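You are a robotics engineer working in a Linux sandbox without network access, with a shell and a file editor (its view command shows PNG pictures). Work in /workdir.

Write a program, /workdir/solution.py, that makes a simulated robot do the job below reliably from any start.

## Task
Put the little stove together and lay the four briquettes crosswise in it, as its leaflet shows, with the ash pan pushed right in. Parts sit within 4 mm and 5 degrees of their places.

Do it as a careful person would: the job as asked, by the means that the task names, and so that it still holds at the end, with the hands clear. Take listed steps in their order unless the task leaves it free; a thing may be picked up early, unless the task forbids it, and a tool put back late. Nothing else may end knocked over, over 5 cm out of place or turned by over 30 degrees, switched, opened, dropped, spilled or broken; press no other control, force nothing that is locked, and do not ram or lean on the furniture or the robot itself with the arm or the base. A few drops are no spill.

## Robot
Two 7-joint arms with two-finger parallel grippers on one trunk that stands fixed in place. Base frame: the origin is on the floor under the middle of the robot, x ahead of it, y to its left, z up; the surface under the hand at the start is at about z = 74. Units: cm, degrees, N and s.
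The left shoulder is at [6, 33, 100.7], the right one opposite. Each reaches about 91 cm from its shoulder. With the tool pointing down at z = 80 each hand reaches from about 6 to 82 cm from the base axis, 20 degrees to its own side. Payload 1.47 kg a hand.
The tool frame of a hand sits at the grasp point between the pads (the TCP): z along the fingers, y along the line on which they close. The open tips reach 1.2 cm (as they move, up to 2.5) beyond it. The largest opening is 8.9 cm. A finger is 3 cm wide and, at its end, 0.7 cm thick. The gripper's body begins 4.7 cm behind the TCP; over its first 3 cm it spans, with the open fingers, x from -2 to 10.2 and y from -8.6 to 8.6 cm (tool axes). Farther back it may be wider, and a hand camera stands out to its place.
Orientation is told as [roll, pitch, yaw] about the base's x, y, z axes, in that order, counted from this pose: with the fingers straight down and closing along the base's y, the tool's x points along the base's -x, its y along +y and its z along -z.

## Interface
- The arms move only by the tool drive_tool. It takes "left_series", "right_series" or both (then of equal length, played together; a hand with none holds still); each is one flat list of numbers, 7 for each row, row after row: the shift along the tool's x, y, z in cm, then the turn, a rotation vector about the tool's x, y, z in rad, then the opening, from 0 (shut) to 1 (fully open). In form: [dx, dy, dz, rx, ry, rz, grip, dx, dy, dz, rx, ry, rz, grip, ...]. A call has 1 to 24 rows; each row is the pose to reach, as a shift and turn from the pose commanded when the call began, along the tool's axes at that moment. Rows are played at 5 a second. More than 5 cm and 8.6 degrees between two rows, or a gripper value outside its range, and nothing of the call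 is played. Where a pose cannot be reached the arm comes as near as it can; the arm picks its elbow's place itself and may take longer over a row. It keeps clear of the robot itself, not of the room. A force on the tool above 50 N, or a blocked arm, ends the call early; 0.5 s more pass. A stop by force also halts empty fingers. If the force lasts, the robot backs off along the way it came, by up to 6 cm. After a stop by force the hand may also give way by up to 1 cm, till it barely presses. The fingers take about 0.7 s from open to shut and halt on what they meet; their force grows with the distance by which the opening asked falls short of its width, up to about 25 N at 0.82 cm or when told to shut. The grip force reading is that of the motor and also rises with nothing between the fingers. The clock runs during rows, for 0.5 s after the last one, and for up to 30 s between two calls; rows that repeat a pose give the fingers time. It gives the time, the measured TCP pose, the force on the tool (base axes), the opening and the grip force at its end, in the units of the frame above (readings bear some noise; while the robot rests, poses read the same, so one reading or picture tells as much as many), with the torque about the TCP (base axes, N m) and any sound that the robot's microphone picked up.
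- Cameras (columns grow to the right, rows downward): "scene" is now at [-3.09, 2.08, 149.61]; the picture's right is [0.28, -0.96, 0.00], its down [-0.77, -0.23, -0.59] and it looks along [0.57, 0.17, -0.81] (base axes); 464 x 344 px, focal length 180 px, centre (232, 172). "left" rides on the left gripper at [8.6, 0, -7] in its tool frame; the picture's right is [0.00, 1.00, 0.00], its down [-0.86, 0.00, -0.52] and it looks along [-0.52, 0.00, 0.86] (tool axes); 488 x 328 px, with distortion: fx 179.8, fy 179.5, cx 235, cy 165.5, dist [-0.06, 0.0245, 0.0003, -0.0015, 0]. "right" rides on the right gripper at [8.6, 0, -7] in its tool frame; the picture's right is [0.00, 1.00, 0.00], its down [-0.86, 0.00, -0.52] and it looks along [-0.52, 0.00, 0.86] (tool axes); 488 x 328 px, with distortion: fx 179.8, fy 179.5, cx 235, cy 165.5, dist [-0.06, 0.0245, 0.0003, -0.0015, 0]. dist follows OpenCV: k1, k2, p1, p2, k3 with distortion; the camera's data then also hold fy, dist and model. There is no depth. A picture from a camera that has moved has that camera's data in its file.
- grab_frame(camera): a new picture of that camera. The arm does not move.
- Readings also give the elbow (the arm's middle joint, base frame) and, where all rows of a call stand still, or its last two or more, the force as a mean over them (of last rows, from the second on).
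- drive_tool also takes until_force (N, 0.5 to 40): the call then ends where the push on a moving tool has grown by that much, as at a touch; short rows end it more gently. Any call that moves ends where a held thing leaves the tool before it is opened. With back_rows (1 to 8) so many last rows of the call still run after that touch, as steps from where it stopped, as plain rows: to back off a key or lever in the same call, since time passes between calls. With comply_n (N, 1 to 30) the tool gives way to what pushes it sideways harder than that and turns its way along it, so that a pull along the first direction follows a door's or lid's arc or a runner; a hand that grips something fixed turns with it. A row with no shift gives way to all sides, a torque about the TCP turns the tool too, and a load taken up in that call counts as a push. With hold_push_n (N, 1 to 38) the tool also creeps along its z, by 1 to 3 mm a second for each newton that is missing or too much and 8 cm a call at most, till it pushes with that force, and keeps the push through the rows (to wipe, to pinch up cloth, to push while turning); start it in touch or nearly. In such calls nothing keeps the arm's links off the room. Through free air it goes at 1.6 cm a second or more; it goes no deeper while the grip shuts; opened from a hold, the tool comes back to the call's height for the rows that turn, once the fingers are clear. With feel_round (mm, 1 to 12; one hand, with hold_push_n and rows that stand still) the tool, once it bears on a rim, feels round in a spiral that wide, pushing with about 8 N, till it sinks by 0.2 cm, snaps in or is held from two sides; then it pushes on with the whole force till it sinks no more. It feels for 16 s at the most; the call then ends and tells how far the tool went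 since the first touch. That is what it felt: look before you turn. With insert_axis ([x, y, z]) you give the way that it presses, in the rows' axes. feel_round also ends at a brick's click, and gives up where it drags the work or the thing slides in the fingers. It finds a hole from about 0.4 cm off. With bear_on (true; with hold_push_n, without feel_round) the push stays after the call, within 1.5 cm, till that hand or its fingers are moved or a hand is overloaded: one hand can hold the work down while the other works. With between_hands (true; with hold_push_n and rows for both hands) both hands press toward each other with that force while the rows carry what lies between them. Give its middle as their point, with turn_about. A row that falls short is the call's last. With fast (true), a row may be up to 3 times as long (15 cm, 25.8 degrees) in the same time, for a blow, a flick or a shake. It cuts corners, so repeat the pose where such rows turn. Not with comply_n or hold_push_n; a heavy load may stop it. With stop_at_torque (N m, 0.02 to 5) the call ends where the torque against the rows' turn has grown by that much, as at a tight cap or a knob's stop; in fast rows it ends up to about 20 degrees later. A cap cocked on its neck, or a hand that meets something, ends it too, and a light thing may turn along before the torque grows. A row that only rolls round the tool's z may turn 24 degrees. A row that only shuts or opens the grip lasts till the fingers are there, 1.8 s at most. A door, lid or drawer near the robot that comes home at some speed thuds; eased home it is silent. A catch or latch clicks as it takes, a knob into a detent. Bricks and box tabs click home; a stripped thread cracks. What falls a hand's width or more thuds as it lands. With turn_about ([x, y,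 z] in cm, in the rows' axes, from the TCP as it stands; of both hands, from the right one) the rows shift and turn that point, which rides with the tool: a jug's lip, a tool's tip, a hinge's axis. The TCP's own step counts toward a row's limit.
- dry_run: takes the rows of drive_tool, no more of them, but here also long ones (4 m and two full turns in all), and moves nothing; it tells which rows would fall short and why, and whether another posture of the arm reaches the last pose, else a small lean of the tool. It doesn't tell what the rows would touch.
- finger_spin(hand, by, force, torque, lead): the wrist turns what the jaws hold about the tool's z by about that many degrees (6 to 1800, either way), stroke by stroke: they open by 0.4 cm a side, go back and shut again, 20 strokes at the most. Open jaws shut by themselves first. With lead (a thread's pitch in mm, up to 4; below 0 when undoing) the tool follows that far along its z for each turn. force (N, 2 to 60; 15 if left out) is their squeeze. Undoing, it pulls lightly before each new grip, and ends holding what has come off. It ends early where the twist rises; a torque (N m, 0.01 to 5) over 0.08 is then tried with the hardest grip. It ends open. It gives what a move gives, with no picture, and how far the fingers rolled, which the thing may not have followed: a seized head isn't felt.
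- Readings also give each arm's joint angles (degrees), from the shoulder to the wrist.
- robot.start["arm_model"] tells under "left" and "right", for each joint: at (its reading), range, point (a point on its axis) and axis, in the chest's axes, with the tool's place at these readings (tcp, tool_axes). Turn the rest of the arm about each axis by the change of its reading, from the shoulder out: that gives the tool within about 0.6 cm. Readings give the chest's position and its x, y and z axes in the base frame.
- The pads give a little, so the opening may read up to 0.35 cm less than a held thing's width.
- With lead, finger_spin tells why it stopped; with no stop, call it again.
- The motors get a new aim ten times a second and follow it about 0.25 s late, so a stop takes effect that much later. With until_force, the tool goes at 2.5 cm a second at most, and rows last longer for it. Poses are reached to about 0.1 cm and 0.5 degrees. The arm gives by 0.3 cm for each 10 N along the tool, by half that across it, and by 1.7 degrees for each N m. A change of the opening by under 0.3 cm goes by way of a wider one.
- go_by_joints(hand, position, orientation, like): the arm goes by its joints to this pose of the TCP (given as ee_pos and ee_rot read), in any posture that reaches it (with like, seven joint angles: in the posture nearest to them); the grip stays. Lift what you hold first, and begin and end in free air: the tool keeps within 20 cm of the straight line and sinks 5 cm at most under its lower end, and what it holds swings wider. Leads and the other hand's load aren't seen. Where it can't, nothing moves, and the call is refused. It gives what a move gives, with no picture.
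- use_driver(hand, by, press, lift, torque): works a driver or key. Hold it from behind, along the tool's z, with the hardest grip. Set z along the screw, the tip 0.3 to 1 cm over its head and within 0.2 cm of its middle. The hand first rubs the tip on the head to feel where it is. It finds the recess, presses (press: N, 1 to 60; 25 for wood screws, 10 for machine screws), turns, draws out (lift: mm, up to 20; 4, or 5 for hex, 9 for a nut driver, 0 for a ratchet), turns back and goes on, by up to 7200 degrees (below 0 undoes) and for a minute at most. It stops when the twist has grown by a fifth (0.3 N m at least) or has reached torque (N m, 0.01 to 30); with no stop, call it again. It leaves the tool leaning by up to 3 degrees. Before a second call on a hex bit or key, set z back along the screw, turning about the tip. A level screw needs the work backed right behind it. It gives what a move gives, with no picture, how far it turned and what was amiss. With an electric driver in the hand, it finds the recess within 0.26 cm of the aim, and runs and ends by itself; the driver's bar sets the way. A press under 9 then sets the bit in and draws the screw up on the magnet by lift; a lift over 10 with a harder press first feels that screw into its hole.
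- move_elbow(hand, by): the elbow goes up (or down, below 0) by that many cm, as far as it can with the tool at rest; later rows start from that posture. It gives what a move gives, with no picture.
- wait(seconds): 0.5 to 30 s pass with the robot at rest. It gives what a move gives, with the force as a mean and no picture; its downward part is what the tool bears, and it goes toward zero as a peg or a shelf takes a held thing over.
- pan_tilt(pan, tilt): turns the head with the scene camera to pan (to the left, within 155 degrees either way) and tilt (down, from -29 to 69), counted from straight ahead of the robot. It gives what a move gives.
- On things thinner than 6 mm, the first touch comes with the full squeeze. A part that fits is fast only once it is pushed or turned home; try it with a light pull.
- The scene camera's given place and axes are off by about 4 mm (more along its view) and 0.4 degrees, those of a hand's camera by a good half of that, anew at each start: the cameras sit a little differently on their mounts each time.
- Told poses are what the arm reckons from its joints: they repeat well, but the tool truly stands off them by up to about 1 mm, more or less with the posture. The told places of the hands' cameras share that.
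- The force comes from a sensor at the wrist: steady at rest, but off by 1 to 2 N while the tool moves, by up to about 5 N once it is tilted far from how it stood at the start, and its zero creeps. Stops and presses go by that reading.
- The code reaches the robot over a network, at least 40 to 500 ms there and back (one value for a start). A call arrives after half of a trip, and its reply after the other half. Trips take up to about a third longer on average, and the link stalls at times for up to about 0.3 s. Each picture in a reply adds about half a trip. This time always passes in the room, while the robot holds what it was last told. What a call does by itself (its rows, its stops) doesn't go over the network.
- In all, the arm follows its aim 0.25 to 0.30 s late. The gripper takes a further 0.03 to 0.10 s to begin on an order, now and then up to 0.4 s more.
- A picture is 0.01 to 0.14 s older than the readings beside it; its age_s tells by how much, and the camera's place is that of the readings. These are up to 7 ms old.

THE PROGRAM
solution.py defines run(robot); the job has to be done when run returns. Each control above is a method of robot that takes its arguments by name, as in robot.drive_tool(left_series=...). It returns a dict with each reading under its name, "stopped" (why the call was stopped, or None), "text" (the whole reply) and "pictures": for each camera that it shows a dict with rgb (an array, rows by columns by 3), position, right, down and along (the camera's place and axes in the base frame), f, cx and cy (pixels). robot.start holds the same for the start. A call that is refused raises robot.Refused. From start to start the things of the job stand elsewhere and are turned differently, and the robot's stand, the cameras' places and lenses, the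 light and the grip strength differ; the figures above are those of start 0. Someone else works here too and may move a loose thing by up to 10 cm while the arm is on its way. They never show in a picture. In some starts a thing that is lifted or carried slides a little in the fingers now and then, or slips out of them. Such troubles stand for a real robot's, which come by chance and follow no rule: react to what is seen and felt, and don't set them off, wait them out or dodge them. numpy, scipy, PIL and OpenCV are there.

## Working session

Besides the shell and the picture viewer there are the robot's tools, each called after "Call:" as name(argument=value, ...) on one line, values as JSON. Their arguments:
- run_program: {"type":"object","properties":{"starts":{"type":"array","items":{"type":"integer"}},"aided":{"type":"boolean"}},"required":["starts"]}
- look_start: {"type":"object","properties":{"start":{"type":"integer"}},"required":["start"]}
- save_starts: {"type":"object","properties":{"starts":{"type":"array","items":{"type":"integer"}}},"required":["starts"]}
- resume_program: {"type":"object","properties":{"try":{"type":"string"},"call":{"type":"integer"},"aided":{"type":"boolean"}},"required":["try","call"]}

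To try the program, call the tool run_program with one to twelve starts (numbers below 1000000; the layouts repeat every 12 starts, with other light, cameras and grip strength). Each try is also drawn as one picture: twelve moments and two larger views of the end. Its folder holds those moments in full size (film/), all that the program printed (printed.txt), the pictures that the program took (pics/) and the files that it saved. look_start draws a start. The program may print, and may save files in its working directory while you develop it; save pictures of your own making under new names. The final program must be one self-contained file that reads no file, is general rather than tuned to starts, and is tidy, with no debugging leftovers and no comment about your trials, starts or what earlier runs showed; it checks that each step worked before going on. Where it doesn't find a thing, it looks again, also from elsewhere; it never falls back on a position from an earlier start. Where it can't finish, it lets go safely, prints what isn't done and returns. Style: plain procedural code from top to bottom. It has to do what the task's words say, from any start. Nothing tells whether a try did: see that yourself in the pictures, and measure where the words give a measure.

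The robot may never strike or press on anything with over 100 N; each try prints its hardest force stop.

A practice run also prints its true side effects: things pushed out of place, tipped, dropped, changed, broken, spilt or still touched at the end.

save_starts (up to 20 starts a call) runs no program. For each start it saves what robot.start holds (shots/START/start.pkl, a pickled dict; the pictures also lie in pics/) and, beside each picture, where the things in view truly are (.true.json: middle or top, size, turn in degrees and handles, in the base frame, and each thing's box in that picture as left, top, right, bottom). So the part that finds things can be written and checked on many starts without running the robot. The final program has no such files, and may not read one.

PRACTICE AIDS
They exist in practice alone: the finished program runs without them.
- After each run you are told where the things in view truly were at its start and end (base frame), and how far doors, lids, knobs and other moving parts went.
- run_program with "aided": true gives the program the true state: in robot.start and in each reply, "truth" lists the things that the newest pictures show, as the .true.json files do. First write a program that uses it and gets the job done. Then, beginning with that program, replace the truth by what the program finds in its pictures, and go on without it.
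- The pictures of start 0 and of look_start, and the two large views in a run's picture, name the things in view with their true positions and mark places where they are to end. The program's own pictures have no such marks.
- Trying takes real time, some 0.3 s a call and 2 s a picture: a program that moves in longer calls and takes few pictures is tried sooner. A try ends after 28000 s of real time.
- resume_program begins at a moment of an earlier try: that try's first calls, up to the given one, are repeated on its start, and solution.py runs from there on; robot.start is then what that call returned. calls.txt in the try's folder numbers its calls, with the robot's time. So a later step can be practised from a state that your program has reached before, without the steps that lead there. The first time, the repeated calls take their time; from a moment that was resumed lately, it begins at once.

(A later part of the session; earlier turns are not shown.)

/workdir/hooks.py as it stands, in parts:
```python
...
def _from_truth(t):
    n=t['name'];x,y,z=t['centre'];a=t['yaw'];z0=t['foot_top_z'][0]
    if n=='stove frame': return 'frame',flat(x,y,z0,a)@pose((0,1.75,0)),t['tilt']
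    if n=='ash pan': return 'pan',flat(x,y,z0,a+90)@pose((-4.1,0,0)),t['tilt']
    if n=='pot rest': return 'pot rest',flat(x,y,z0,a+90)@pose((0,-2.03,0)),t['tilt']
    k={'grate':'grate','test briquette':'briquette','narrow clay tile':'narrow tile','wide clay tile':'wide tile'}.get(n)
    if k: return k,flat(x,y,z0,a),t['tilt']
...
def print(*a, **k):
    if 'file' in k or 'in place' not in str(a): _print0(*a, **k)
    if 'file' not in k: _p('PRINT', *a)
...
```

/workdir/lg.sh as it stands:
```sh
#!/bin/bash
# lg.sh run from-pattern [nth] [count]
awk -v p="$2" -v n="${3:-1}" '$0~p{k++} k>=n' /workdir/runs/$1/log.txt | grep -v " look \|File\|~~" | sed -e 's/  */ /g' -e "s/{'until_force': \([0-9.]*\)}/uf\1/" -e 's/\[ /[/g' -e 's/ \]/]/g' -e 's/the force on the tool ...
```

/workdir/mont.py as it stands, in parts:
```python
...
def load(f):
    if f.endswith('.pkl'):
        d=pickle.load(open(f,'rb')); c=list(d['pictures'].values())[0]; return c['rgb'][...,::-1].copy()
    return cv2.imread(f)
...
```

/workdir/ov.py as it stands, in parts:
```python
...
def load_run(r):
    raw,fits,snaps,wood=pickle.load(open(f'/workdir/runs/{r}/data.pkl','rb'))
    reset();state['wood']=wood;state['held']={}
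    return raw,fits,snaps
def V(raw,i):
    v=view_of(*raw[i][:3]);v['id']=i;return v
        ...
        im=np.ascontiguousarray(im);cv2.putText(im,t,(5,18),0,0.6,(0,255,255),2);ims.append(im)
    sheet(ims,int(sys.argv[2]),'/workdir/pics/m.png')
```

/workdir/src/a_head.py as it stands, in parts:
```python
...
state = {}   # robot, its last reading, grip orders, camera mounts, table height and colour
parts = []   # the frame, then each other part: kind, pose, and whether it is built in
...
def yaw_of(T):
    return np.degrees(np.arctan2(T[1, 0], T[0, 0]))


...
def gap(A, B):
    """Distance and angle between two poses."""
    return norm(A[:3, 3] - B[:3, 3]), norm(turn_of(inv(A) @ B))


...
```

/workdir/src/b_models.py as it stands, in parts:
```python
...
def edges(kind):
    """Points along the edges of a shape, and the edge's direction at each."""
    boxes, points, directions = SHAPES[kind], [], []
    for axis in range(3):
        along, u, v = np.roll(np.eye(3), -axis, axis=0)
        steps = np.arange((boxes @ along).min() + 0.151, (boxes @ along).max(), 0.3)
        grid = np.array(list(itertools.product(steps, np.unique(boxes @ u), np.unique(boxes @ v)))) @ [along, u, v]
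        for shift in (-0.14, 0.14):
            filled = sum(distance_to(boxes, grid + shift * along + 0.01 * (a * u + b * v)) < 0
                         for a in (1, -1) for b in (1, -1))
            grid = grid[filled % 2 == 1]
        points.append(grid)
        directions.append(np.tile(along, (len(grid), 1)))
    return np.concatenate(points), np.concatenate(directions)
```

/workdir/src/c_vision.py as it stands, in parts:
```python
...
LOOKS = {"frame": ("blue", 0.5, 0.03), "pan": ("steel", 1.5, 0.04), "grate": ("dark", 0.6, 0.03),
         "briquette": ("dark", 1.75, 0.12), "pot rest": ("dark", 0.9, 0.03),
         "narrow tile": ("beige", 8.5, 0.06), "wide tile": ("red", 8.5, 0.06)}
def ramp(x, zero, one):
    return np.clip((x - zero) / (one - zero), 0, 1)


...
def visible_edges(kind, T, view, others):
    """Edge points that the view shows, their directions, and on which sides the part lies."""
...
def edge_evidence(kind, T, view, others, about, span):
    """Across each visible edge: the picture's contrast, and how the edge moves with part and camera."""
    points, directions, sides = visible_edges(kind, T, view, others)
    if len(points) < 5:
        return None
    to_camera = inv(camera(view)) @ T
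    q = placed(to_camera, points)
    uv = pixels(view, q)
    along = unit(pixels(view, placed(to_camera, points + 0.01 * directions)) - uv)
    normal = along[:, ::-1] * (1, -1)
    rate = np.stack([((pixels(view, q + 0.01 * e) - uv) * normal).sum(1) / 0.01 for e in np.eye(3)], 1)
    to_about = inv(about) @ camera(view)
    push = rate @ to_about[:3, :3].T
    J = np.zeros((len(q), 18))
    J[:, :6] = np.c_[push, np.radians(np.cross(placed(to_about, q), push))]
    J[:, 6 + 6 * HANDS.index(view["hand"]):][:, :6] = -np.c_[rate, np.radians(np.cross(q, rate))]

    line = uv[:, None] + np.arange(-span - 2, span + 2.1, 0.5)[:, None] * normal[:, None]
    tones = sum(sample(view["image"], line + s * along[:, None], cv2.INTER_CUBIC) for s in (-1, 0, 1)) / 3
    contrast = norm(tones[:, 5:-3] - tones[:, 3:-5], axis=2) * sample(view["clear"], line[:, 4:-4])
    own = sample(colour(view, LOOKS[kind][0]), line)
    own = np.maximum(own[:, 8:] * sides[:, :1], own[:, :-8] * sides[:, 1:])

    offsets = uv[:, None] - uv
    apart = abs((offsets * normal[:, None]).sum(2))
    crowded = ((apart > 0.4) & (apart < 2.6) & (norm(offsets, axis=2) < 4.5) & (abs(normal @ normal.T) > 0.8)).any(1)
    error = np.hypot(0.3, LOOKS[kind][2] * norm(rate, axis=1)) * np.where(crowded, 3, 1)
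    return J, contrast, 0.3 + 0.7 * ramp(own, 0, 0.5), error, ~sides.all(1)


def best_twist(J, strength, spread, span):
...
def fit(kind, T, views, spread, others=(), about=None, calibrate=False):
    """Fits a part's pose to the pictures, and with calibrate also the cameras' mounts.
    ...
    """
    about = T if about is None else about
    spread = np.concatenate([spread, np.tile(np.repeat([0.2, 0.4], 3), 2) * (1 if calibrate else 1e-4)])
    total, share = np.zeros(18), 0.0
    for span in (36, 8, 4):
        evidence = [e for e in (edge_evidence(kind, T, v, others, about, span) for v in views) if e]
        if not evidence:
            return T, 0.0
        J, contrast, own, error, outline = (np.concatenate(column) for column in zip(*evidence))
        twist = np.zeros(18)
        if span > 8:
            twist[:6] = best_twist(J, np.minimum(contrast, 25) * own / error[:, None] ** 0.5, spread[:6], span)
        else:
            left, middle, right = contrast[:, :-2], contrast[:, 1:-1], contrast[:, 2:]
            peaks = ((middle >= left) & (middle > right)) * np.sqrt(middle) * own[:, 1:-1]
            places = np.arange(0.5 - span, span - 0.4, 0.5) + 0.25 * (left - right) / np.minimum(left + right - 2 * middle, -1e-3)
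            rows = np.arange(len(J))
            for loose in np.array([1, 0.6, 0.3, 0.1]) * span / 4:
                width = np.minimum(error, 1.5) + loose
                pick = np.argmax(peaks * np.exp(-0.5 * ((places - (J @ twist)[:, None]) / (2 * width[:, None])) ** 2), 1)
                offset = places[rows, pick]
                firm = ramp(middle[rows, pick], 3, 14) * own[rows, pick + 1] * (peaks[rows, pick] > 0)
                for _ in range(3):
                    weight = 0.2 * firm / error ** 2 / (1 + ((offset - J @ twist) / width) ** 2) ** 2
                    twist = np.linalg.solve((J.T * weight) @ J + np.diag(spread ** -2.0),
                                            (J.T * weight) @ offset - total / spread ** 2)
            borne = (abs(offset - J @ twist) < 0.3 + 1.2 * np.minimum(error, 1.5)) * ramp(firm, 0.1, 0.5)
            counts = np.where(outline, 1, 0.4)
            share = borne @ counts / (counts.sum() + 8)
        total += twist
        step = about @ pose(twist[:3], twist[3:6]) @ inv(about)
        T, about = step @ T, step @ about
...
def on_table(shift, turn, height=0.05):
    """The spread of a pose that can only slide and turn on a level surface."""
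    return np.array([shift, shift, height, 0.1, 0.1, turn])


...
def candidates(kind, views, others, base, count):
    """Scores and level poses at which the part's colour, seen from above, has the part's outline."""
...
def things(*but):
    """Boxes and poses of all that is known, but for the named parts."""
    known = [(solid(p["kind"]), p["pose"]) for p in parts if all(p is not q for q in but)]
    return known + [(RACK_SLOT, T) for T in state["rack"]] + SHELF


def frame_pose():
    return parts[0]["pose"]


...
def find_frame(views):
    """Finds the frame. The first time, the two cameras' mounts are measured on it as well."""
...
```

```bash
cd /workdir; ./lg.sh 012_start0 "build_in narrow" 1 44 | grep -v "#.* r \|go_by"; ./lg.sh 012_start8 "build_in narrow" 1 50 | sed -n '20,50p'
```

```text
 477.6 >> build_in narrow tile 
 477.6 grasp narrow tile [66.82 29.58] 3.3 left lean 0 x -0.0 across 0
 477.6 grasp narrow tile [70.24 29.51] 6.2 left lean 0 x -0.0 across 0
 477.6 >> take narrow tile left 
 492.4 #227 l 16 [66.81 29.51 94.03] [0. 0.5 89.3] F [0.3 -0.2 0.9] op 2.37 J [17 83 -82] 
 492.4 fit86 loose narrow tile share 0.85 moved [-0.03 0.03 -0.05] [-0. 0. 0.22] ERR [-0.05 -0.11 -0.13] -0.2 tilt 0.0/0
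 494.4 #229 l 2 [66.75 29.46 88.3] [0.1 0.1 89.5] F [0.4 -0.8 0.4] op 2.37 J [16 88 -81] 
 494.4 fit87 loose narrow tile share 0.90 moved [0.02 -0.01 -0.08] [0. 0. 0.18] ERR [-0.07 -0.1 -0.2] -0.0 tilt 0.0/0
 497.8 #231 l 6 uf6 [66.83 29.51 83.7] [0.1 0.1 90.] F [0.4 -0.5 0.3] op 2.37 J [16 90 -80] 
 499.5 #232 l 3 [66.83 29.5 83.73] [0.1 0.1 90.] F [0.1 -0.5 0.4] op 1.2 J [16 90 -80] 
 501.4 #233 l 5 [66.8 29.52 86.7] [0.1 0.1 90.] F [0.2 -0.3 -2.3] op 1.2 J [16 89 -81] 
 503.4 #234 l 5 [66.82 29.53 100.57] [0.2 0.1 89.9] F [0.3 -0.5 -2.] op 1.2 J [17 73 -82] 
 503.4 fit88 held narrow tile share 0.75 moved [0.04 0.01 0.02] [0.01 -0.11 -0.06] ERR [-0.03 -0.04 -0.15] -0.0 tilt 0.1/0
 503.4 >> lower_in left 
 507.8 #236 l 14 [60.87 -1.88 100.71] [0. 0.2 -161.3] F [0. -0.1 -1.7] op 1.2 J [6 54 53] 
 507.8 fit89 held narrow tile share 0.67 moved [0.04 0.04 0.05] [0.03 0.08 0.01] ERR [-0.08 0.02 -0.1] -0.4 tilt 0.2/0
 507.8 fit90 frame frame share 0.88 moved [-0.04 -0.1 -0.07] [-0.26 -0.01 -0.18] ERR [-0.03 -0.12 -0.] -0.6 tilt 0.2/0
 507.8 >> line_up left 
 510.8 #238 l 4 uf4 [60.84 -1.9 97.2] [-0.1 -0.4 -161.5] F [0.1 -0.3 -1.7] op 1.2 J [6 61 53] 
 510.8 fit91 held narrow tile share 0.78 moved [0.41 0.02 -0.16] [0.01 -1.55 0.02] ERR [-0.42 0.04 -0.27] -0.4 tilt 1.9/1
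 510.8 fit92 frame frame share 0.90 moved [-0.03 -0.02 -0.04] [-0.11 0.02 0.08] ERR [-0.06 -0.13 -0.05] -0.5 tilt 0.3/0
 510.8 misfit 0.34 [0.34 0.06 -0.11] [-0.02 -1.65 0.1]
 512.6 #240 l 1 uf4 [60.86 -1.79 97.33] [0. 1.1 -161.5] F [0.1 -0.4 -2.] op 1.2 J [6 63 53] 
 512.6 fit93 held narrow tile share 0.70 moved [0.24 0.02 -0.07] [0.01 -0.83 -0.05] ERR [-0.18 0.01 -0.17] -0.5 tilt 0.3/1
 512.6 fit94 frame frame share 0.91 moved [0.01 0.08 0.02] [0.1 0.01 0.13] ERR [-0.05 -0.06 -0.03] -0.4 tilt 0.2/0
 512.6 misfit 0.08 [-0.08 -0.05 0.07] [0.03 0.47 -0.1]
 514.4 #242 l 1 uf4 [60.92 -1.79 97.24] [0. 0.6 -161.4] F [-0.1 0.1 -1.8] op 1.2 J [6 63 53] 
 514.4 fit95 held narrow tile share 0.80 moved [0.39 0.01 -0.16] [0.01 -1.56 -0.02] ERR [-0.33 0.06 -0.23] -0.4 tilt 1.0/1
 514.4 fit96 frame frame share 0.89 moved [-0.01 -0.06 0.01] [-0.1 0.02 -0.17] ERR [-0.06 -0.11 -0.02] -0.5 tilt 0.3/0
 514.4 misfit 0.05 [0.05 -0.01 -0.09] [0.06 -0.68 0.13]
 514.4 >> line_up left 
 516.8 #244 l 2 uf4 [60.92 -1.86 96.41] [0. 1.1 -161.5] F [0. -0.9 -1.2] op 1.2 J [6 65 53] stopped in row 2 (left hand): FORCE
 516.8 fit97 held narrow tile share 0.78 moved [0.4 0.01 -0.16] [0.01 -1.64 -0.02] ERR [-0.37 0.05 -0.27] -0.4 tilt 0.5/1
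 516.8 fit98 frame frame share 0.90 moved [0.02 0.02 -0.01] [-0.03 0.01 0.21] ERR [-0.04 -0.09 -0.04] -0.3 tilt 0.3/0
 516.8 misfit 0.04 [0.04 0.02 0.98] [0.11 -0.17 -0.08]
 516.8 PRINT TROUBLE narrow tile the narrow tile catches on its way down
 516.8 >> let_go
 518.9 #246 l 2 [60.94 -1.87 100.8] [0. 1.1 -161.5] F [0.1 -0.5 -2.2] op 1.2 J [6 56 53] 
 522.6 #247 l 14 [66.77 29.27 100.78] [0.1 1.5 90.] F [0. -1.2 -1.5] op 1.2 J [16 73 -83] 
 522.6 fit99 held narrow tile share 0.76 moved [0.04 0.01 0.04] [0.01 -0.09 -0.11] ERR [0.02 -0.04 0.09] 0.1 tilt 1.3/1
 525.1 #249 l 5 [66.77 29.57 92.67] [0. 0.3 90.1] F [0.4 -0.6 -1.7] op 1.2 J [16 84 -82] 
 404.8 fit94 frame frame share 0.75 moved [-0.01 0.04 -0.04] [-0.07 0.02 0.08] ERR [0.04 0.05 0.06] 0.2 tilt 0.0/0
 404.8 >> line_up left 
 407.1 #229 l 4 uf4 [56.53 -8.81 97.28] [-0.1 0.3 74.1] F [0.1 -0.4 -1.6] op 1.21 J [25 59 -59] 
 407.1 fit95 held narrow tile share 0.77 moved [0.07 0.01 -0.02] [0.01 -0.26 0.06] ERR [-0.14 0.02 -0.07] 0.1 tilt 0.2/0
 407.1 fit96 frame frame share 0.83 moved [-0.01 -0.04 -0.] [-0.1 -0.01 -0.05] ERR [0.03 0.01 0.05] 0.2 tilt 0.1/0
 407.1 misfit 0.02 [0.01 -0.01 0.08] [-0.09 0.03 -0.02]
 407.1 >> line_up left 
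 408.8 #231 l 2 uf4 [56.57 -8.81 95.29] [-0.1 0.3 74.1] F [0. -0.3 -1.8] op 1.21 J [25 62 -58] 
 408.8 fit97 held narrow tile share 0.81 moved [0.49 0.03 -0.27] [0.02 -2.2 -0.06] ERR [-0.57 0.04 -0.35] 0.0 tilt 1.8/0
 408.8 fit98 frame frame share 0.74 moved [-0.01 -0. -0.] [-0.06 0.04 0.03] ERR [0.02 0.01 0.05] 0.2 tilt 0.1/0
 408.8 misfit 0.43 [0.43 -0.04 -0.29] [-0.12 -1.97 -0.18]
 410.0 #233 l 1 uf4 [56.6 -8.73 95.63] [0. 1.7 74.3] F [1.2 2.7 -2.9] op 1.21 J [25 63 -59] 
 410.0 fit99 held narrow tile share 0.78 moved [0.24 0.02 -0.09] [0.02 -1.18 0.04] ERR [-0.16 0.05 -0.04] 0.3 tilt 0.5/1
 410.0 fit100 frame frame share 0.74 moved [0.01 0.01 0.] [-0.01 0.01 0.06] ERR [0.03 0.02 0.05] 0.3 tilt 0.2/0
 410.0 misfit 0.08 [0.08 -0.01 0.21] [0.01 0.36 0.02]
 411.5 #235 l 14 uf3 [56.65 -8.71 95.57] [0. 1.9 74.2] F [1. 2.1 -1.7] op 1.21 J [26 63 -59] stopped in row 3 (left hand): FORCE
 411.5 fit101 held narrow tile share 0.71 moved [0.3 0.03 -0.11] [0.02 -1.61 0.] ERR [-0.26 -0.02 -0.12] 0.2 tilt 0.3/1
 411.5 PRINT TROUBLE narrow tile the narrow tile does not go down into its place
 411.5 >> let_go
 412.9 #237 l 2 [56.51 -8.91 100.59] [0. 2.2 74.1] F [0.2 -0.3 -1.9] op 1.21 J [26 53 -60] 
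 415.7 #238 l 10 [66.96 19.68 100.69] [0. 1.7 90.] F [0.1 0.6 -1.8] op 1.21 J [19 68 -73] 
 415.7 fit102 held narrow tile share 0.72 moved [0.16 -0. 0.04] [-0. -1.1 0.26] ERR [-0.12 0.07 0.05] 0.2 tilt 0.7/1
 417.8 #240 l 5 [66.86 19.7 92.68] [-0.1 1.2 89.6] F [0.3 -0.3 -2.] op 1.21 J [19 80 -73] 
 423.5 #241 l 24 uf3 [66.92 19.66 83.81] [0. 1.2 89.7] F [0.2 -0.2 -1.6] op 1.21 J [17 86 -72] stopped in row 24 (left hand): FORCE
 423.5 >> release left
 424.9 #242 l 3 [66.91 19.66 83.8] [0.1 1.2 89.7] F [0.3 -0.3 0.4] op 1.89 J [17 86 -72] 
 426.2 #243 l 3 [66.94 19.64 88.3] [0. 1.2 89.7] F [0.3 -0.1 0.] op 1.84 J [18 84 -72] 
 426.2 >> survey
 427.3 #244 l 2 [66.87 19.66 93.92] [0. 1.2 89.7] F [-0.1 -0.2 0.5] op 1.84 J [19 78 -73] 
 429.6 #245 l 7 [40.3 30.46 100.39] [-0.4 19.9 107.3] F [0.1 -0.3 0.5] op 8.84 J [8 141 -92] 
 433.1 #247 l 13 [62.32 33.91 100.45] [0.2 19.7 -178.9] F [0.2 -0.1 0.4] op 8.84 J [25 114 1] 
```

```bash
cd /workdir; cat >> ov.py <<'E'
E
cat > crop.py <<'E'
# crop.py run cols scale x0 y0 x1 y1 fits...   (crop in rotated picture px)
import sys,subprocess,cv2,numpy as np
run,cols,s=sys.argv[1],int(sys.argv[2]),float(sys.argv[3]);x0,y0,x1,y1=[int(float(a)*s) for a in sys.argv[4:8]];F=sys.argv[8:]
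subprocess.run(['python','ov.py',run,'1',str(s)]+F);M=cv2.imread('pics/m.png');H=M.shape[0]//len(F)
ims=[M[i*H:(i+1)*H][y0:y1,x0:x1].copy() for i in range(len(F))]
for im,f in zip(ims,F): cv2.putText(im,f,(5,18),0,0.6,(0,255,255),2)
while len(ims)%cols: ims.append(0*ims[0])
cv2.imwrite('pics/m.png',np.vstack([np.hstack(ims[i:i+cols]) for i in range(0,len(ims),cols)]))
E
python - <<'E'
import pickle
f=pickle.load(open('/workdir/runs/012_start0/data.pkl','rb'))[1];print([f[i]['ids'] for i in (88,91,97)])
E
python crop.py 012_start0 3 3.2 175 60 335 328 88 91+92 97+98
```

```text
[[86], [88], [91]]
```

View /workdir/pics/m.png

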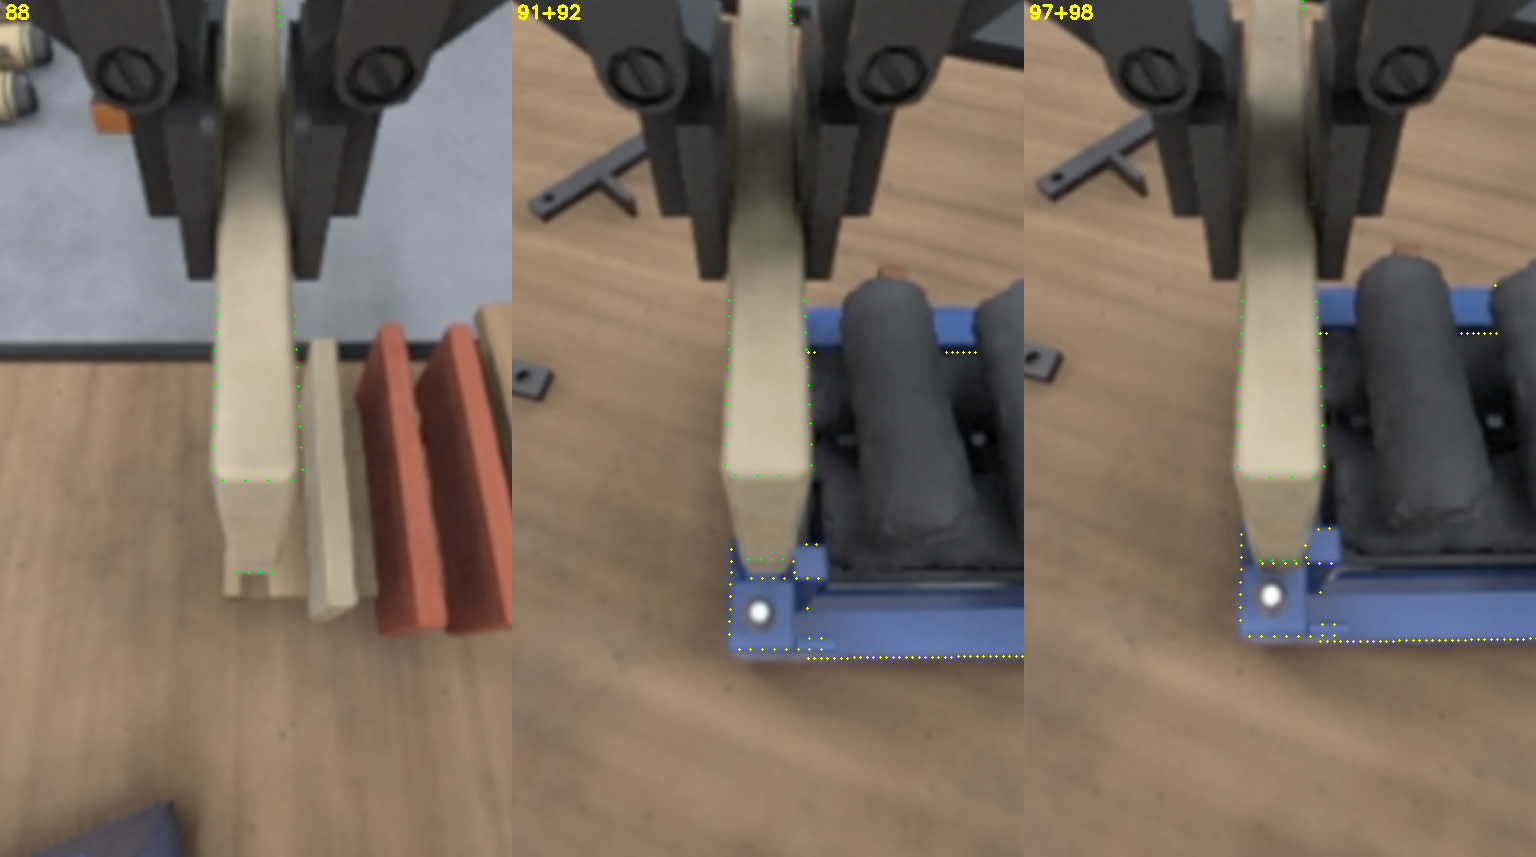

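```bash
cd /workdir; ./lg.sh 012_start4 "build_in pan" 1 14; grep -h "in place\|cpu" runs/012*/log.txt | cut -c8-70 | paste - - - - ; cat > t12.py <<'E'
# replay logged fits; error statistics against truth
from ov import *
import sys,collections
exec(open('hooks.py').read().split('def _from_truth')[1].split('def _err')[0].join(['def _from_truth','']))
np.set_printoptions(precision=2,suppress=True,linewidth=200)
def terr(kind,T,tr):
    tr=tr['things'] if isinstance(tr,dict) else tr
    c=[t for t in tr if _from_truth(t) and _from_truth(t)[0]==kind]
    if not c: return None
    t=min(c,key=lambda t:norm(_from_truth(t)[1][:3,3]-T[:3,3]));B=_from_truth(t)[1]
    h=t['centre'][2]-t['foot_top_z'][0]
    B[2,3]=t['centre'][2]-t['size'][2]/2
    D=inv(B)@T;a=yaw_of(D)
    if kind not in('frame','pan','pot rest'): a=(a+90)%180-90
    if t['tilt']>1.5: return None
    return np.r_[D[:3,3],a,np.degrees(np.arccos(min(T[2,2],1)))-t['tilt']]
if __name__=='__main__':
  S=collections.defaultdict(list)
  for r in sys.argv[2:]:
    raw,fits,snaps=load_run(r)
    for i,f in enumerate(fits):
        if f['who'] not in('measure_held','measure_frame','measure_loose','build_in') or (sys.argv[1]!='all' and sys.argv[1] not in f['kind']): continue
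        if f['kind']=='frame' and i%3: continue
        state['mount']=f['mount'];vs=[V(raw,j) for j in f['ids']]
        R,sh=fit(f['kind'],f['T'],vs,f['spread'],f['others'],f['about'])
        e,e0=terr(f['kind'],R,raw[f['ids'][-1]][3]),terr(f['kind'],f['R'],raw[f['ids'][-1]][3])
        if e is not None and e0 is not None: S[f['who'],f['kind']].append(np.r_[e,sh,e0,f['share']])
  for k,v in sorted(S.items()):
    v=np.array(v);print('%-14s %-12s n=%2d'%(*k,len(v)),'new',np.sqrt((v[:,:5]**2).mean(0)),'max',abs(v[:,:2]).max(0),'sh %.2f %.2f'%(v[:,5].mean(),v[:,5].min()),'| old',np.sqrt((v[:,6:11]**2).mean(0)),abs(v[:,6:8]).max(0),'%.2f'%v[:,11].mean())
E
python - <<'E'
def sub(f,a,b,n=1):
    s=open(f).read(); assert a in s,(f,a); open(f,'w').write(s.replace(a,b) if n==0 else s.replace(a,b,n))
sub('src/b_models.py','''        steps = np.arange((boxes @ along).min() + 0.151, (boxes @ along).max(), 0.3)
''','''        steps = np.arange((boxes @ along).min() + 0.151, (boxes @ along).max(), min(np.ptp(boxes @ along) / 8, 0.3))
''')
sub('src/c_vision.py','''    error = np.hypot(0.3, LOOKS[kind][2] * norm(rate, axis=1)) * np.where(crowded, 3, 1)
    return J, contrast, 0.3 + 0.7 * ramp(own, 0, 0.5), error, ~sides.all(1)
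''','''    error = np.hypot(0.3, LOOKS[kind][2] * norm(rate, axis=1)) * np.where(crowded, 3, 1)
    in_line = ((apart < 2) & (abs(normal @ normal.T) > 0.95)).sum(1)
    return J, contrast, 0.3 + 0.7 * ramp(own, 0, 0.5), error, 4 / (5 + in_line), ~sides.all(1)
''')
sub('src/c_vision.py','J, contrast, own, error, outline =','J, contrast, own, error, worth, outline =')
sub('src/c_vision.py','np.minimum(contrast, 25) * own / error[:, None] ** 0.5','np.minimum(contrast, 25) * own * (worth / error)[:, None] ** 0.5')
sub('src/c_vision.py','weight = 0.2 * firm / error','weight = worth * firm / error')
E
export OMP_NUM_THREADS=1; (python t12.py all 012_start0 012_start8 > o1.txt 2>&1 & python t12.py all 012_start4 012_start10 > o2.txt 2>&1; wait); cat o1.txt o2.txt
```

```text
 85.8 >> build_in pan 
 85.8 grasp pan [46.17 20.98] 3.9 left lean 0 x -2.9 across 0
 85.8 >> take pan left 
 106.5 #40 l 15 [57.72 9.74 94.51] [-3.4 5.8 155.] F [0.4 0.1 0.3] op 3.96 J [-4 103 2] 
 110.2 #41 l 14 [47.96 23.15 93.87] [-0.2 -0.1 51.2] F [0.1 0.3 0.4] op 3.96 J [-4 128 -115] 
 110.2 fit2 loose pan share 0.80 moved [0.03 0.03 -0.15] [0.01 0. 0.06] ERR [-0.03 -0.03 -0.19] 0.3 tilt 0.1/0
 112.5 #43 l 5 [48. 23.13 81.14] [0.1 0. 51.3] F [0.6 -0.2 0.6] op 3.96 J [-4 136 -116] 
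 112.5 fit3 loose pan share 0.44 moved [-0.02 0.01 -0.08] [0. -0.01 -0.03] ERR [-7.83 -5.45 -0.27] 1.3 tilt 0.1/0
 115.6 #45 l 6 uf6 [48.04 23.18 76.57] [0.1 0. 51.2] F [0.1 0.2 0.2] op 3.96 J [-3 137 -117] 
 117.4 #46 l 3 [48.04 23.19 76.57] [0.1 0. 51.2] F [0.1 0. 0.2] op 0.0 J [-3 137 -117] 
 117.4 PRINT TROUBLE pan the fingers missed the pan
 117.4 >> let_go
 117.4 >> survey
 119.3 #47 l 6 [47.99 23.22 93.93] [0. -0.1 51.2] F [0.3 -0.1 -0.1] op 0.0 J [-3 128 -115] 
PRINT pan in place within 0.13 cm and 0.7 degrees	PRINT grate in place within 0.04 cm and 0.2 degrees	PRINT briquette in place within 0.48 cm and 0.9 degrees	PRINT briquette in place within 0.58 cm and 1.1 degrees
PRINT briquette in place within 0.24 cm and 0.6 degrees	PRINT briquette in place within 0.13 cm and 0.4 degrees	cpu 57.300675641999995	PRINT pan in place within 0.13 cm and 0.6 degrees
PRINT grate in place within 0.11 cm and 0.1 degrees	PRINT briquette in place within 0.13 cm and 0.5 degrees	PRINT briquette in place within 0.39 cm and 0.2 degrees	PRINT briquette in place within 0.43 cm and 0.6 degrees
PRINT briquette in place within 0.13 cm and 0.1 degrees	cpu 70.356558607	PRINT pan in place within 0.12 cm and 0.6 degrees	PRINT grate in place within 0.06 cm and 0.5 degrees
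PRINT briquette in place within 0.57 cm and 0.3 degrees	PRINT briquette in place within 0.27 cm and 0.3 degrees	PRINT briquette in place within 0.28 cm and 0.4 degrees	PRINT briquette in place within 0.31 cm and 0.0 degrees
cpu 70.991701831	PRINT pan in place within 0.14 cm and 0.6 degrees	PRINT grate in place within 0.13 cm and 0.2 degrees	PRINT briquette in place within 0.47 cm and 0.2 degrees
PRINT briquette in place within 0.39 cm and 0.1 degrees	PRINT briquette in place within 0.45 cm and 1.3 degrees	PRINT briquette in place within 0.39 cm and 0.2 degrees	PRINT narrow tile in place within 0.08 cm and 0.4 degrees
cpu 91.685346119			
build_in       briquette    n= 6 new [0.46 0.11 0.06 0.83 0.55] max [1.07 0.25] sh 0.67 0.51 | old [0.52 0.12 0.05 1.02 0.54] [1.06 0.29] 0.64
build_in       grate        n= 2 new [0.05 0.08 0.07 0.25 0.31] max [0.06 0.08] sh 0.88 0.87 | old [0.04 0.09 0.04 0.25 0.24] [0.06 0.09] 0.89
build_in       narrow tile  n= 1 new [0.07 0.02 0.04 0.41 0.54] max [0.07 0.02] sh 0.87 0.87 | old [0.09 0.02 0.04 0.42 0.42] [0.09 0.02] 0.87
build_in       pan          n= 2 new [0.02 0.03 0.04 0.25 0.64] max [0.03 0.04] sh 0.77 0.76 | old [0.03 0.03 0.04 0.24 0.6 ] [0.03 0.04] 0.77
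measure_frame  frame        n=31 new [0.05 0.04 0.13 0.31 0.14] max [0.15 0.08] sh 0.85 0.70 | old [0.06 0.07 0.13 0.32 0.17] [0.17 0.25] 0.85
measure_held   briquette    n=13 new [0.24 0.15 0.11 0.37 5.29] max [0.52 0.32] sh 0.71 0.61 | old [0.46 0.15 0.12 0.37 5.26] [1.22 0.32] 0.69
measure_held   grate        n=10 new [0.05 0.08 0.04 0.3  0.4 ] max [0.09 0.11] sh 0.91 0.88 | old [0.05 0.08 0.04 0.3  0.29] [0.09 0.11] 0.92
measure_held   narrow tile  n=38 new [0.35 0.05 0.23 0.29 0.8 ] max [0.71 0.1 ] sh 0.78 0.64 | old [0.28 0.05 0.2  0.29 0.61] [0.59 0.1 ] 0.75
measure_held   pan          n=10 new [0.06 0.05 0.04 0.22 0.25] max [0.08 0.11] sh 0.87 0.81 | old [0.06 0.05 0.04 0.21 0.21] [0.09 0.11] 0.87
measure_loose  briquette    n=16 new [0.06 0.09 0.05 0.55 0.  ] max [0.11 0.16] sh 0.84 0.75 | old [0.06 0.09 0.06 0.6  0.  ] [0.13 0.17] 0.85
measure_loose  grate        n= 4 new [0.05 0.1  0.08 0.35 0.04] max [0.06 0.15] sh 0.94 0.92 | old [0.07 0.1  0.11 0.27 0.04] [0.08 0.15] 0.94
measure_loose  narrow tile  n=10 new [0.12 0.07 0.11 0.39 0.03] max [0.17 0.11] sh 0.80 0.65 | old [0.12 0.07 0.1  0.5  0.03] [0.17 0.11] 0.79
measure_loose  pan          n= 4 new [0.09 0.05 0.08 0.13 0.05] max [0.15 0.07] sh 0.86 0.82 | old [0.08 0.05 0.11 0.13 0.04] [0.14 0.08] 0.86
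build_in       briquette    n= 7 new [0.47 0.13 0.02 0.6  0.35] max [1.04 0.35] sh 0.71 0.60 | old [0.48 0.14 0.02 0.62 0.34] [1.03 0.35] 0.70
build_in       grate        n= 2 new [0.05 0.05 0.01 0.11 0.9 ] max [0.06 0.07] sh 0.90 0.90 | old [0.06 0.05 0.01 0.08 0.42] [0.06 0.07] 0.90
build_in       pan          n= 2 new [0.05 0.05 0.03 0.32 0.66] max [0.06 0.07] sh 0.76 0.75 | old [0.05 0.05 0.04 0.32 0.61] [0.06 0.07] 0.76
measure_frame  frame        n=22 new [0.05 0.07 0.07 0.35 0.13] max [0.1  0.18] sh 0.87 0.71 | old [0.05 0.11 0.08 0.35 0.17] [0.11 0.33] 0.87
measure_held   briquette    n=24 new [0.27 0.09 0.19 0.4  3.36] max [0.76 0.33] sh 0.70 0.57 | old [0.42 0.09 0.19 0.4  3.32] [0.95 0.32] 0.68
measure_held   grate        n=11 new [0.06 0.05 0.08 0.28 0.52] max [0.1  0.09] sh 0.90 0.86 | old [0.06 0.05 0.07 0.28 0.47] [0.1  0.09] 0.90
measure_held   narrow tile  n=12 new [0.19 0.08 0.2  0.43 1.04] max [0.44 0.15] sh 0.77 0.65 | old [0.28 0.09 0.27 0.38 1.26] [0.57 0.18] 0.76
measure_held   pan          n=10 new [0.05 0.08 0.08 0.35 0.31] max [0.08 0.11] sh 0.86 0.78 | old [0.05 0.08 0.08 0.35 0.3 ] [0.09 0.11] 0.86
measure_loose  briquette    n=16 new [0.05 0.1  0.05 0.57 0.  ] max [0.1  0.19] sh 0.85 0.77 | old [0.11 0.1  0.06 0.59 0.  ] [0.29 0.19] 0.84
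measure_loose  grate        n= 4 new [0.14 0.07 0.06 0.36 0.04] max [0.18 0.11] sh 0.92 0.90 | old [0.14 0.07 0.07 0.34 0.04] [0.19 0.11] 0.92
measure_loose  narrow tile  n= 4 new [0.03 0.07 0.11 0.7  0.04] max [0.04 0.09] sh 0.79 0.70 | old [0.03 0.07 0.1  0.63 0.04] [0.04 0.09] 0.79
measure_loose  pan          n= 6 new [3.3  2.23 0.16 0.62 0.06] max [8.09 5.46] sh 0.76 0.46 | old [3.2  2.23 0.2  0.64 0.06] [7.83 5.45] 0.76
```

```bash
cd /workdir; grep -h "held briq\|build_in briquette share" runs/012_start0/log.txt runs/012_start8/log.txt| sed -e 's/  */ /g' | cut -d' ' -f3,4,7-30 | cut -c1-110 | awk 'NR<=24'
```

```text
fit28 measure_held 0.72 moved [-0. 0.01 0.04] [ 0.02 -0.37 -0.07] ERR [-0.11 0.32 0.08] -0.3 tilt 11.8/0 0.0s
fit29 measure_held 0.75 moved [-0.01 0.01 0.03] [ 0.02 -0.15 -0.11] ERR [-0.06 -0.04 0.38] 0.4 tilt 0.4/12 0.0
fit31 measure_held 0.70 moved [-0.35 -0.01 0.14] [-0.03 -1.59 -0.04] ERR [ 0.23 -0.02 0.48] 0.4 tilt 1.1/11 0.
fit33 measure_held 0.71 moved [-0.05 -0. 0.05] [-0.01 -0.42 -0.05] ERR [-0.02 0.01 0.5 ] 0.5 tilt 1.2/12 0.0s
fit35 measure_held 0.69 moved [-0.39 -0.01 0.15] [-0.03 -1.34 -0.06] ERR [0.27 0.03 0.49] 0.5 tilt 0.7/12 0.0s
fit37 measure_held 0.74 moved [-0.05 -0.01 0.04] [-0.02 -0.37 -0.02] ERR [-0.03 -0.02 0.48] 0.5 tilt 1.0/12 0.
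fit39 measure_held 0.36 moved [-0.9 0.01 0.2 ] [-0. 1.75 -0.02] ERR [ 0.78 -0.02 0.54] 0.5 tilt 3.0/11 0.0s
fit41 build_in 0.58 moved [-0.38 0.29 0.02] [-0.07 -0.12 0.89] ERR [0.7 0.02 0.07] 1.5 tilt 0.2/3 0.0s
fit44 measure_held 0.75 moved [-0.03 0. 0.01] [ 0. -0.36 -0.04] ERR [ 0.04 -0.2 0.07] 0.2 tilt 6.2/1 0.0s
fit45 measure_held 0.76 moved [-0.07 0.01 -0.01] [ 0.02 -0.37 0.02] ERR [0.09 0.01 0.08] 0.9 tilt 0.4/6 0.0s
fit47 measure_held 0.57 moved [ 0.63 -0. 0.16] [-0.01 0.35 0.08] ERR [-0.64 -0.02 0.3 ] 0.4 tilt 0.3/5 0.0s
fit49 measure_held 0.78 moved [0.25 0.02 0.08] [ 0.05 -0.03 -0.03] ERR [-0.22 0. 0.27] 0.3 tilt 0.6/5 0.0s
fit51 measure_held 0.68 moved [0.69 0.01 0.2 ] [0.03 0.61 0.08] ERR [-0.68 -0.07 0.36] 0.9 tilt 0.7/6 0.0s
fit53 measure_held 0.78 moved [0.31 0.02 0.09] [ 0.05 0.01 -0.01] ERR [-0.34 0.03 0.37] 0.4 tilt 1.0/6 0.0s
fit55 measure_held 0.72 moved [ 0.14 -0.01 0.04] [-0.02 0.14 -0.1 ] ERR [-0.1 0.03 0.23] 0.3 tilt 0.8/6 0.0s
fit57 build_in 0.76 moved [-0.56 -0.12 0.04] [ 0.07 -0.11 -1.08] ERR [-0.15 -0.05 -0.04] -0.5 tilt 0.3/0 0.0s
fit60 measure_held 0.79 moved [-0.11 -0.01 0.02] [-0.02 0.89 -0.01] ERR [-0.16 -0.17 0.07] -0.5 tilt 5.9/0 0.0
fit61 measure_held 0.60 moved [ 0.68 -0.01 0.21] [-0.04 -0.99 -0.06] ERR [0.72 0.03 0.56] -0.5 tilt 2.0/6 0.0s
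fit63 measure_held 0.59 moved [ 0.91 -0. 0.26] [-0. -1.68 -0.01] ERR [0.9 0.03 0.54] -0.4 tilt 1.1/6 0.0s
fit65 measure_held 0.61 moved [-0.07 -0. 0.03] [-0.01 0.5 0.03] ERR [-0.18 -0.01 0.4 ] -0.3 tilt 2.3/6 0.0s
fit67 measure_held 0.70 moved [ 0.41 -0.01 0.18] [-0.02 0.78 -0.07] ERR [0.38 0.01 0.45] -0.4 tilt 0.3/6 0.0s
fit69 measure_held 0.56 moved [ 0.01 -0.01 0.08] [-0.03 0.3 -0.02] ERR [ 0.02 -0.02 0.4 ] -0.3 tilt 0.6/6 0.0s
fit71 measure_held 0.53 moved [ 0.08 -0. 0.12] [0.01 0.49 0.04] ERR [ 0.04 -0.08 0.42] -0.3 tilt 0.4/6 0.0s
fit73 build_in 0.58 moved [ 0.09 0.22 -0. ] [-0.05 0.08 0.63] ERR [ 0.49 -0.02 -0.07] 0.2 tilt 0.1/0 0.0s
```

```bash
cd /workdir; python crop.py 012_start0 5 1.9 175 40 335 290 29 31 35 39 41 47 53 61 63 73
```

```text
(no output)
```

View /workdir/pics/m.png

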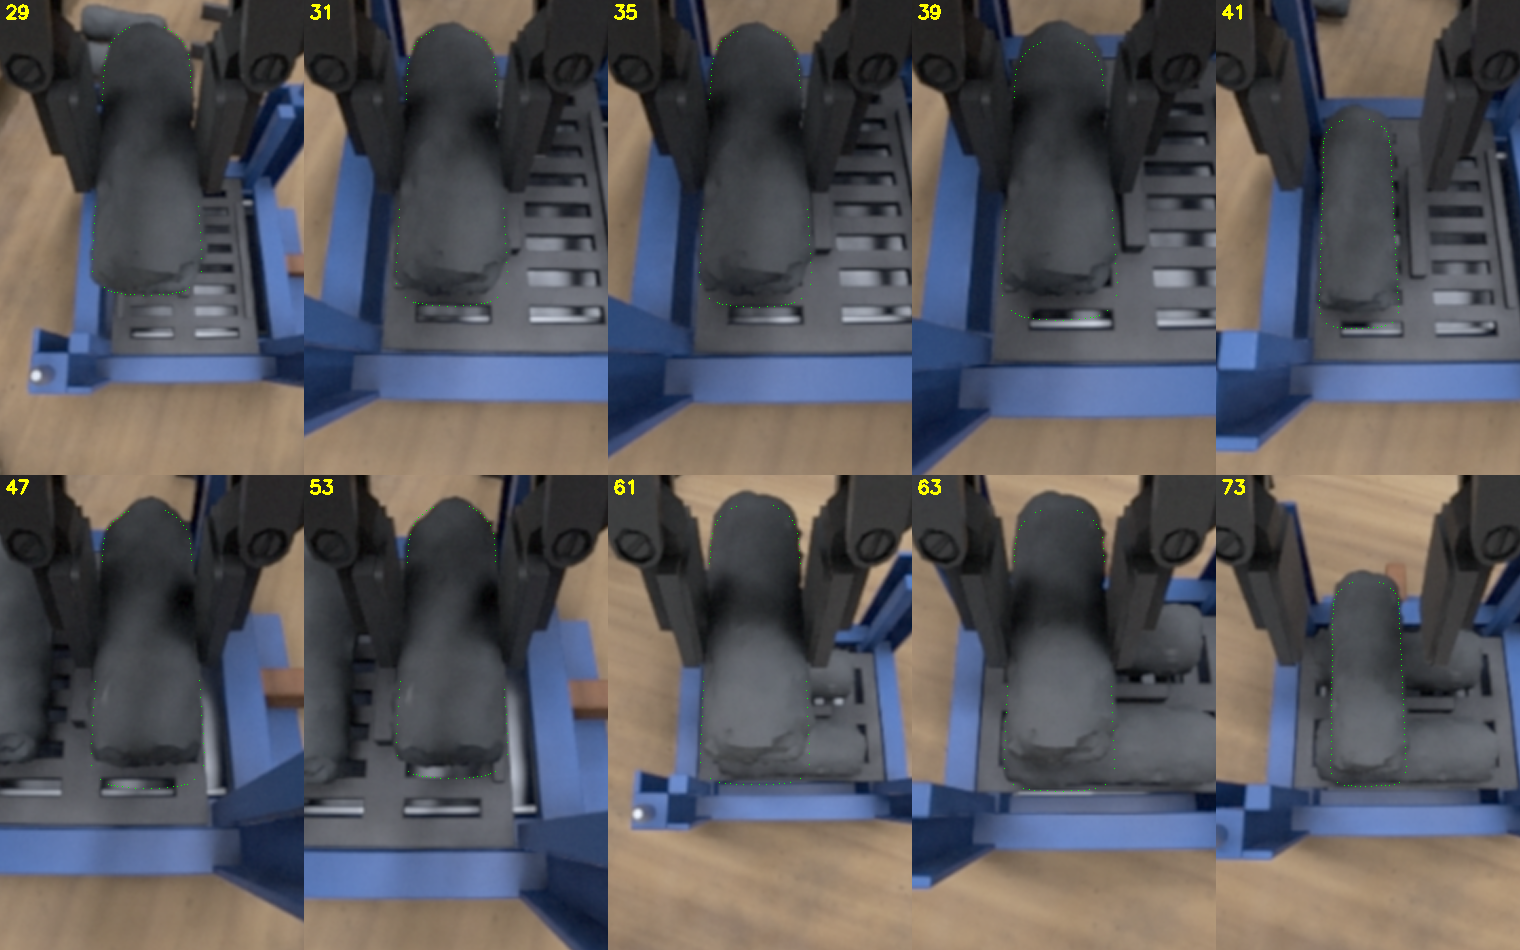

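```bash
cd /workdir; cat > t13.py <<'E'
from t12 import *
raw,fits,snaps=load_run(sys.argv[1])
for i in map(int,sys.argv[2:]):
    f=fits[i];state['mount']=f['mount'];v=V(raw,f['ids'][-1]);T=f['T'];k=f['kind']
    P,D,S=visible_edges(k,T,v,f['others']);J,c,own,err,worth,outl=edge_evidence(k,T,v,f['others'],f['about'],8)
    keys=[tuple(np.round(p*(1-abs(d)),1))+(int(np.argmax(abs(d))),) for p,d in zip(P,D)]
    print('fit',i)
    for key in sorted(set(keys)):
        m=np.array([q==key for q in keys]);pr=c[m].mean(0)
        pk=[(float(np.arange(-8,8.1,.5)[j]),int(pr[j]),round(float(own[m][:,j].mean()),1)) for j in range(1,32) if pr[j]>=pr[j-1] and pr[j]>pr[j+1] and pr[j]>6]
        print(np.array(key),m.sum(),'err %.1f'%err[m].mean(),'J',J[m][:,:6].mean(0).round(1),pk)
    R,sh=fit(k,T,[v],f['spread'],f['others'],f['about']);print(terr(k,T,raw[f['ids'][-1]][3]),terr(k,R,raw[f['ids'][-1]][3]),sh)
E
python t13.py 012_start0 88 91; python t13.py 012_start8 95 97
```

```text
fit 88
[-6. -0.  0.  1.] 7 err 0.8 J [12.7  0.   1.7  0.   1.8 -0. ] [(-4.5, 6, 1.0), (-0.5, 35, 1.0), (7.0, 22, 0.8)]
[-6.  -0.   8.5  1. ] 7 err 1.5 J [23.6  0.   6.7  0.  -0.5 -0. ] [(-4.5, 7, 1.0), (-0.5, 25, 1.0)]
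[-0.  -0.6  8.5  0. ] 16 err 1.2 J [ 0.  18.6  1.8 -0.2 -0.1  0.6] [(-4.5, 14, 0.6), (0.0, 19, 1.0), (2.0, 34, 1.0)]
[-0.   0.6  8.5  0. ] 11 err 1.3 J [-0.  21.  -1.4 -0.2  0.1  1.4] [(0.0, 48, 1.0)]
[ 6.  -0.   8.5  1. ] 7 err 0.9 J [ 6.8 -0.  12.9  0.   1.4 -0. ] [(-1.0, 43, 1.0)]
[ 0.01 -0.03 -0.12  0.03  0.11] [-0.02 -0.03 -0.06  0.04  0.15] 0.7077897023484409
fit 91
[-6. -0.  0.  1.] 7 err 0.8 J [12.7  0.   1.7  0.   1.8 -0. ] [(-4.5, 10, 1.0), (-0.5, 28, 0.8), (2.5, 15, 0.3), (7.0, 8, 0.3)]
[-6.  -0.   8.5  1. ] 7 err 1.5 J [23.6  0.   6.7  0.  -0.5 -0. ] [(-2.0, 26, 1.0)]
[-0.  -0.6  8.5  0. ] 16 err 1.2 J [ 0.  18.6  1.8 -0.2 -0.1  0.6] [(0.5, 59, 1.0)]
[-0.   0.6  8.5  0. ] 11 err 1.3 J [-0.  21.  -1.4 -0.2  0.1  1.4] [(-1.0, 40, 1.0)]
[ 6.  -0.   8.5  1. ] 7 err 0.9 J [ 6.8 -0.  12.9  0.   1.4 -0. ] [(-1.0, 79, 1.0), (2.5, 7, 1.0)]
[-0.01  0.05 -0.15 -0.41 -0.61] [-0.04  0.02 -0.08 -0.42 -0.77] 0.7590361445783131
fit 95
[-6.  -0.6  0.   2. ] 2 err 1.4 J [-5.6 21.4 -0.  -0.4 -0.1  2.2] [(-2.0, 6, 0.3), (1.0, 41, 0.8), (4.0, 14, 1.0)]
[-6. -0.  0.  1.] 7 err 0.8 J [12.3 -0.   1.9  0.   1.8 -0. ] [(-5.0, 11, 1.0), (-0.5, 87, 0.7), (2.0, 34, 0.3), (6.0, 9, 0.3)]
[-6.  -0.   8.5  1. ] 7 err 1.4 J [22.1 -0.   7.4  0.  -0.5 -0. ] [(-2.5, 11, 1.0), (0.0, 25, 1.0)]
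[-6.   0.6  0.   2. ] 2 err 1.4 J [ 4.6 21.6  0.  -0.4  0.1  2.2] [(-2.5, 27, 1.0), (-0.5, 134, 1.0), (1.5, 7, 0.8), (3.0, 10, 0.4), (5.0, 19, 0.3)]
[-0.  -0.6  8.5  0. ] 11 err 1.2 J [ 0.  19.6  1.7 -0.2 -0.1  1.2] [(0.0, 34, 1.0), (2.0, 20, 1.0)]
[-0.   0.6  8.5  0. ] 9 err 1.3 J [-0.  21.1 -1.5 -0.2  0.1  1.7] [(-6.5, 6, 1.0), (0.0, 115, 1.0), (2.0, 11, 0.8), (3.5, 9, 0.3)]
[ 6.  -0.   8.5  1. ] 7 err 0.9 J [ 6.6  0.  12.7  0.   1.4 -0. ] [(-0.5, 16, 1.0)]
[-0.07  0.03 -0.1   0.09  0.39] [-0.13  0.02 -0.09  0.14  0.12] 0.8164143383972287
fit 97
[-6.  -0.6  0.   2. ] 2 err 1.4 J [-5.6 21.4 -0.  -0.4 -0.1  2.2] [(-4.0, 7, 0.3), (1.0, 32, 1.0), (4.0, 17, 1.0)]
[-6.  -0.   8.5  1. ] 7 err 1.4 J [22.1 -0.   7.4  0.  -0.5 -0. ] [(-1.5, 12, 1.0), (0.5, 20, 1.0)]
[-6.   0.6  0.   2. ] 2 err 1.4 J [ 4.6 21.6  0.  -0.4  0.1  2.2] [(-2.5, 23, 1.0), (-0.5, 128, 1.0), (2.5, 35, 0.4), (4.5, 40, 0.3), (6.0, 16, 0.3)]
[-0.  -0.6  8.5  0. ] 11 err 1.2 J [ 0.  19.6  1.7 -0.2 -0.1  1.2] [(0.0, 29, 1.0), (1.5, 23, 1.0)]
[-0.   0.6  8.5  0. ] 9 err 1.3 J [-0.  21.1 -1.5 -0.2  0.1  1.7] [(-6.5, 6, 1.0), (0.0, 119, 1.0), (3.5, 8, 0.3), (5.5, 6, 0.3)]
[ 6.  -0.   8.5  1. ] 7 err 0.9 J [ 6.6  0.  12.7  0.   1.4 -0. ] [(0.0, 15, 1.0)]
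[-0.08  0.07 -0.13  0.08  0.4 ] [-0.24  0.06 -0.21  0.1   0.38] 0.8214285714285713
```

```bash
cd /workdir; cat > t14.py <<'E'
from t12 import *
for r in sys.argv[1:]:
    raw,fits,snaps=load_run(r)
    name,n,st,pp=[s for s in snaps if s[0]=='build_in'][-1];state.update(st);parts[:]=pp
    vs=[V(raw,j) for j in range(len(raw)-12,len(raw)-6)]
    F0=frame_pose();t=time.time()
    c=candidates('frame',vs,[],0,6);print(r,[(round(float(s),2),*np.round((inv(F0)@T)[:2,3],1).tolist(),round(yaw_of(inv(F0)@T))) for s,T in c])
    print('  last',fit('frame',F0,vs,on_table(.6,3),things(parts[0]))[1],find_frame(vs),np.round(gap(F0,frame_pose()),2),round(time.time()-t))
E
python t14.py 012_start0 012_start4 012_start10 012_start8
```

```text
012_start0 [(0.3, 64.7, -30.2, 115), (0.29, 65.1, -30.3, -153), (0.29, 65.3, -29.5, -61), (0.29, 65.3, -29.5, 23), (0.29, 62.7, -32.4, 71), (0.27, 65.5, -26.6, 47)]
  last 0.8761965336177241 False [0. 0.] 4
012_start4 [(0.29, 64.4, -27.5, 119), (0.29, 64.8, -27.6, -149), (0.29, 64.0, -24.4, 75), (0.28, 65.0, -26.8, -57), (0.28, 65.0, -26.8, 23), (0.28, 62.9, -29.9, 83)]
  last 0.8656337258271972 False [0. 0.] 4
012_start10 [(0.23, 47.8, -49.8, -130), (0.23, 45.3, -47.2, 46), (0.22, 49.8, -47.4, -130), (0.22, 47.1, -45.1, 50), (0.22, 54.1, -54.1, 78), (0.22, 55.9, -48.3, 142)]
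  last 0.924374127742363 False [0. 0.] 4
012_start8 [(0.11, -7.6, 0.2, 0), (0.1, -7.7, -2.3, 164)]
  last 0.8454977808704864 False [0. 0.] 4
```

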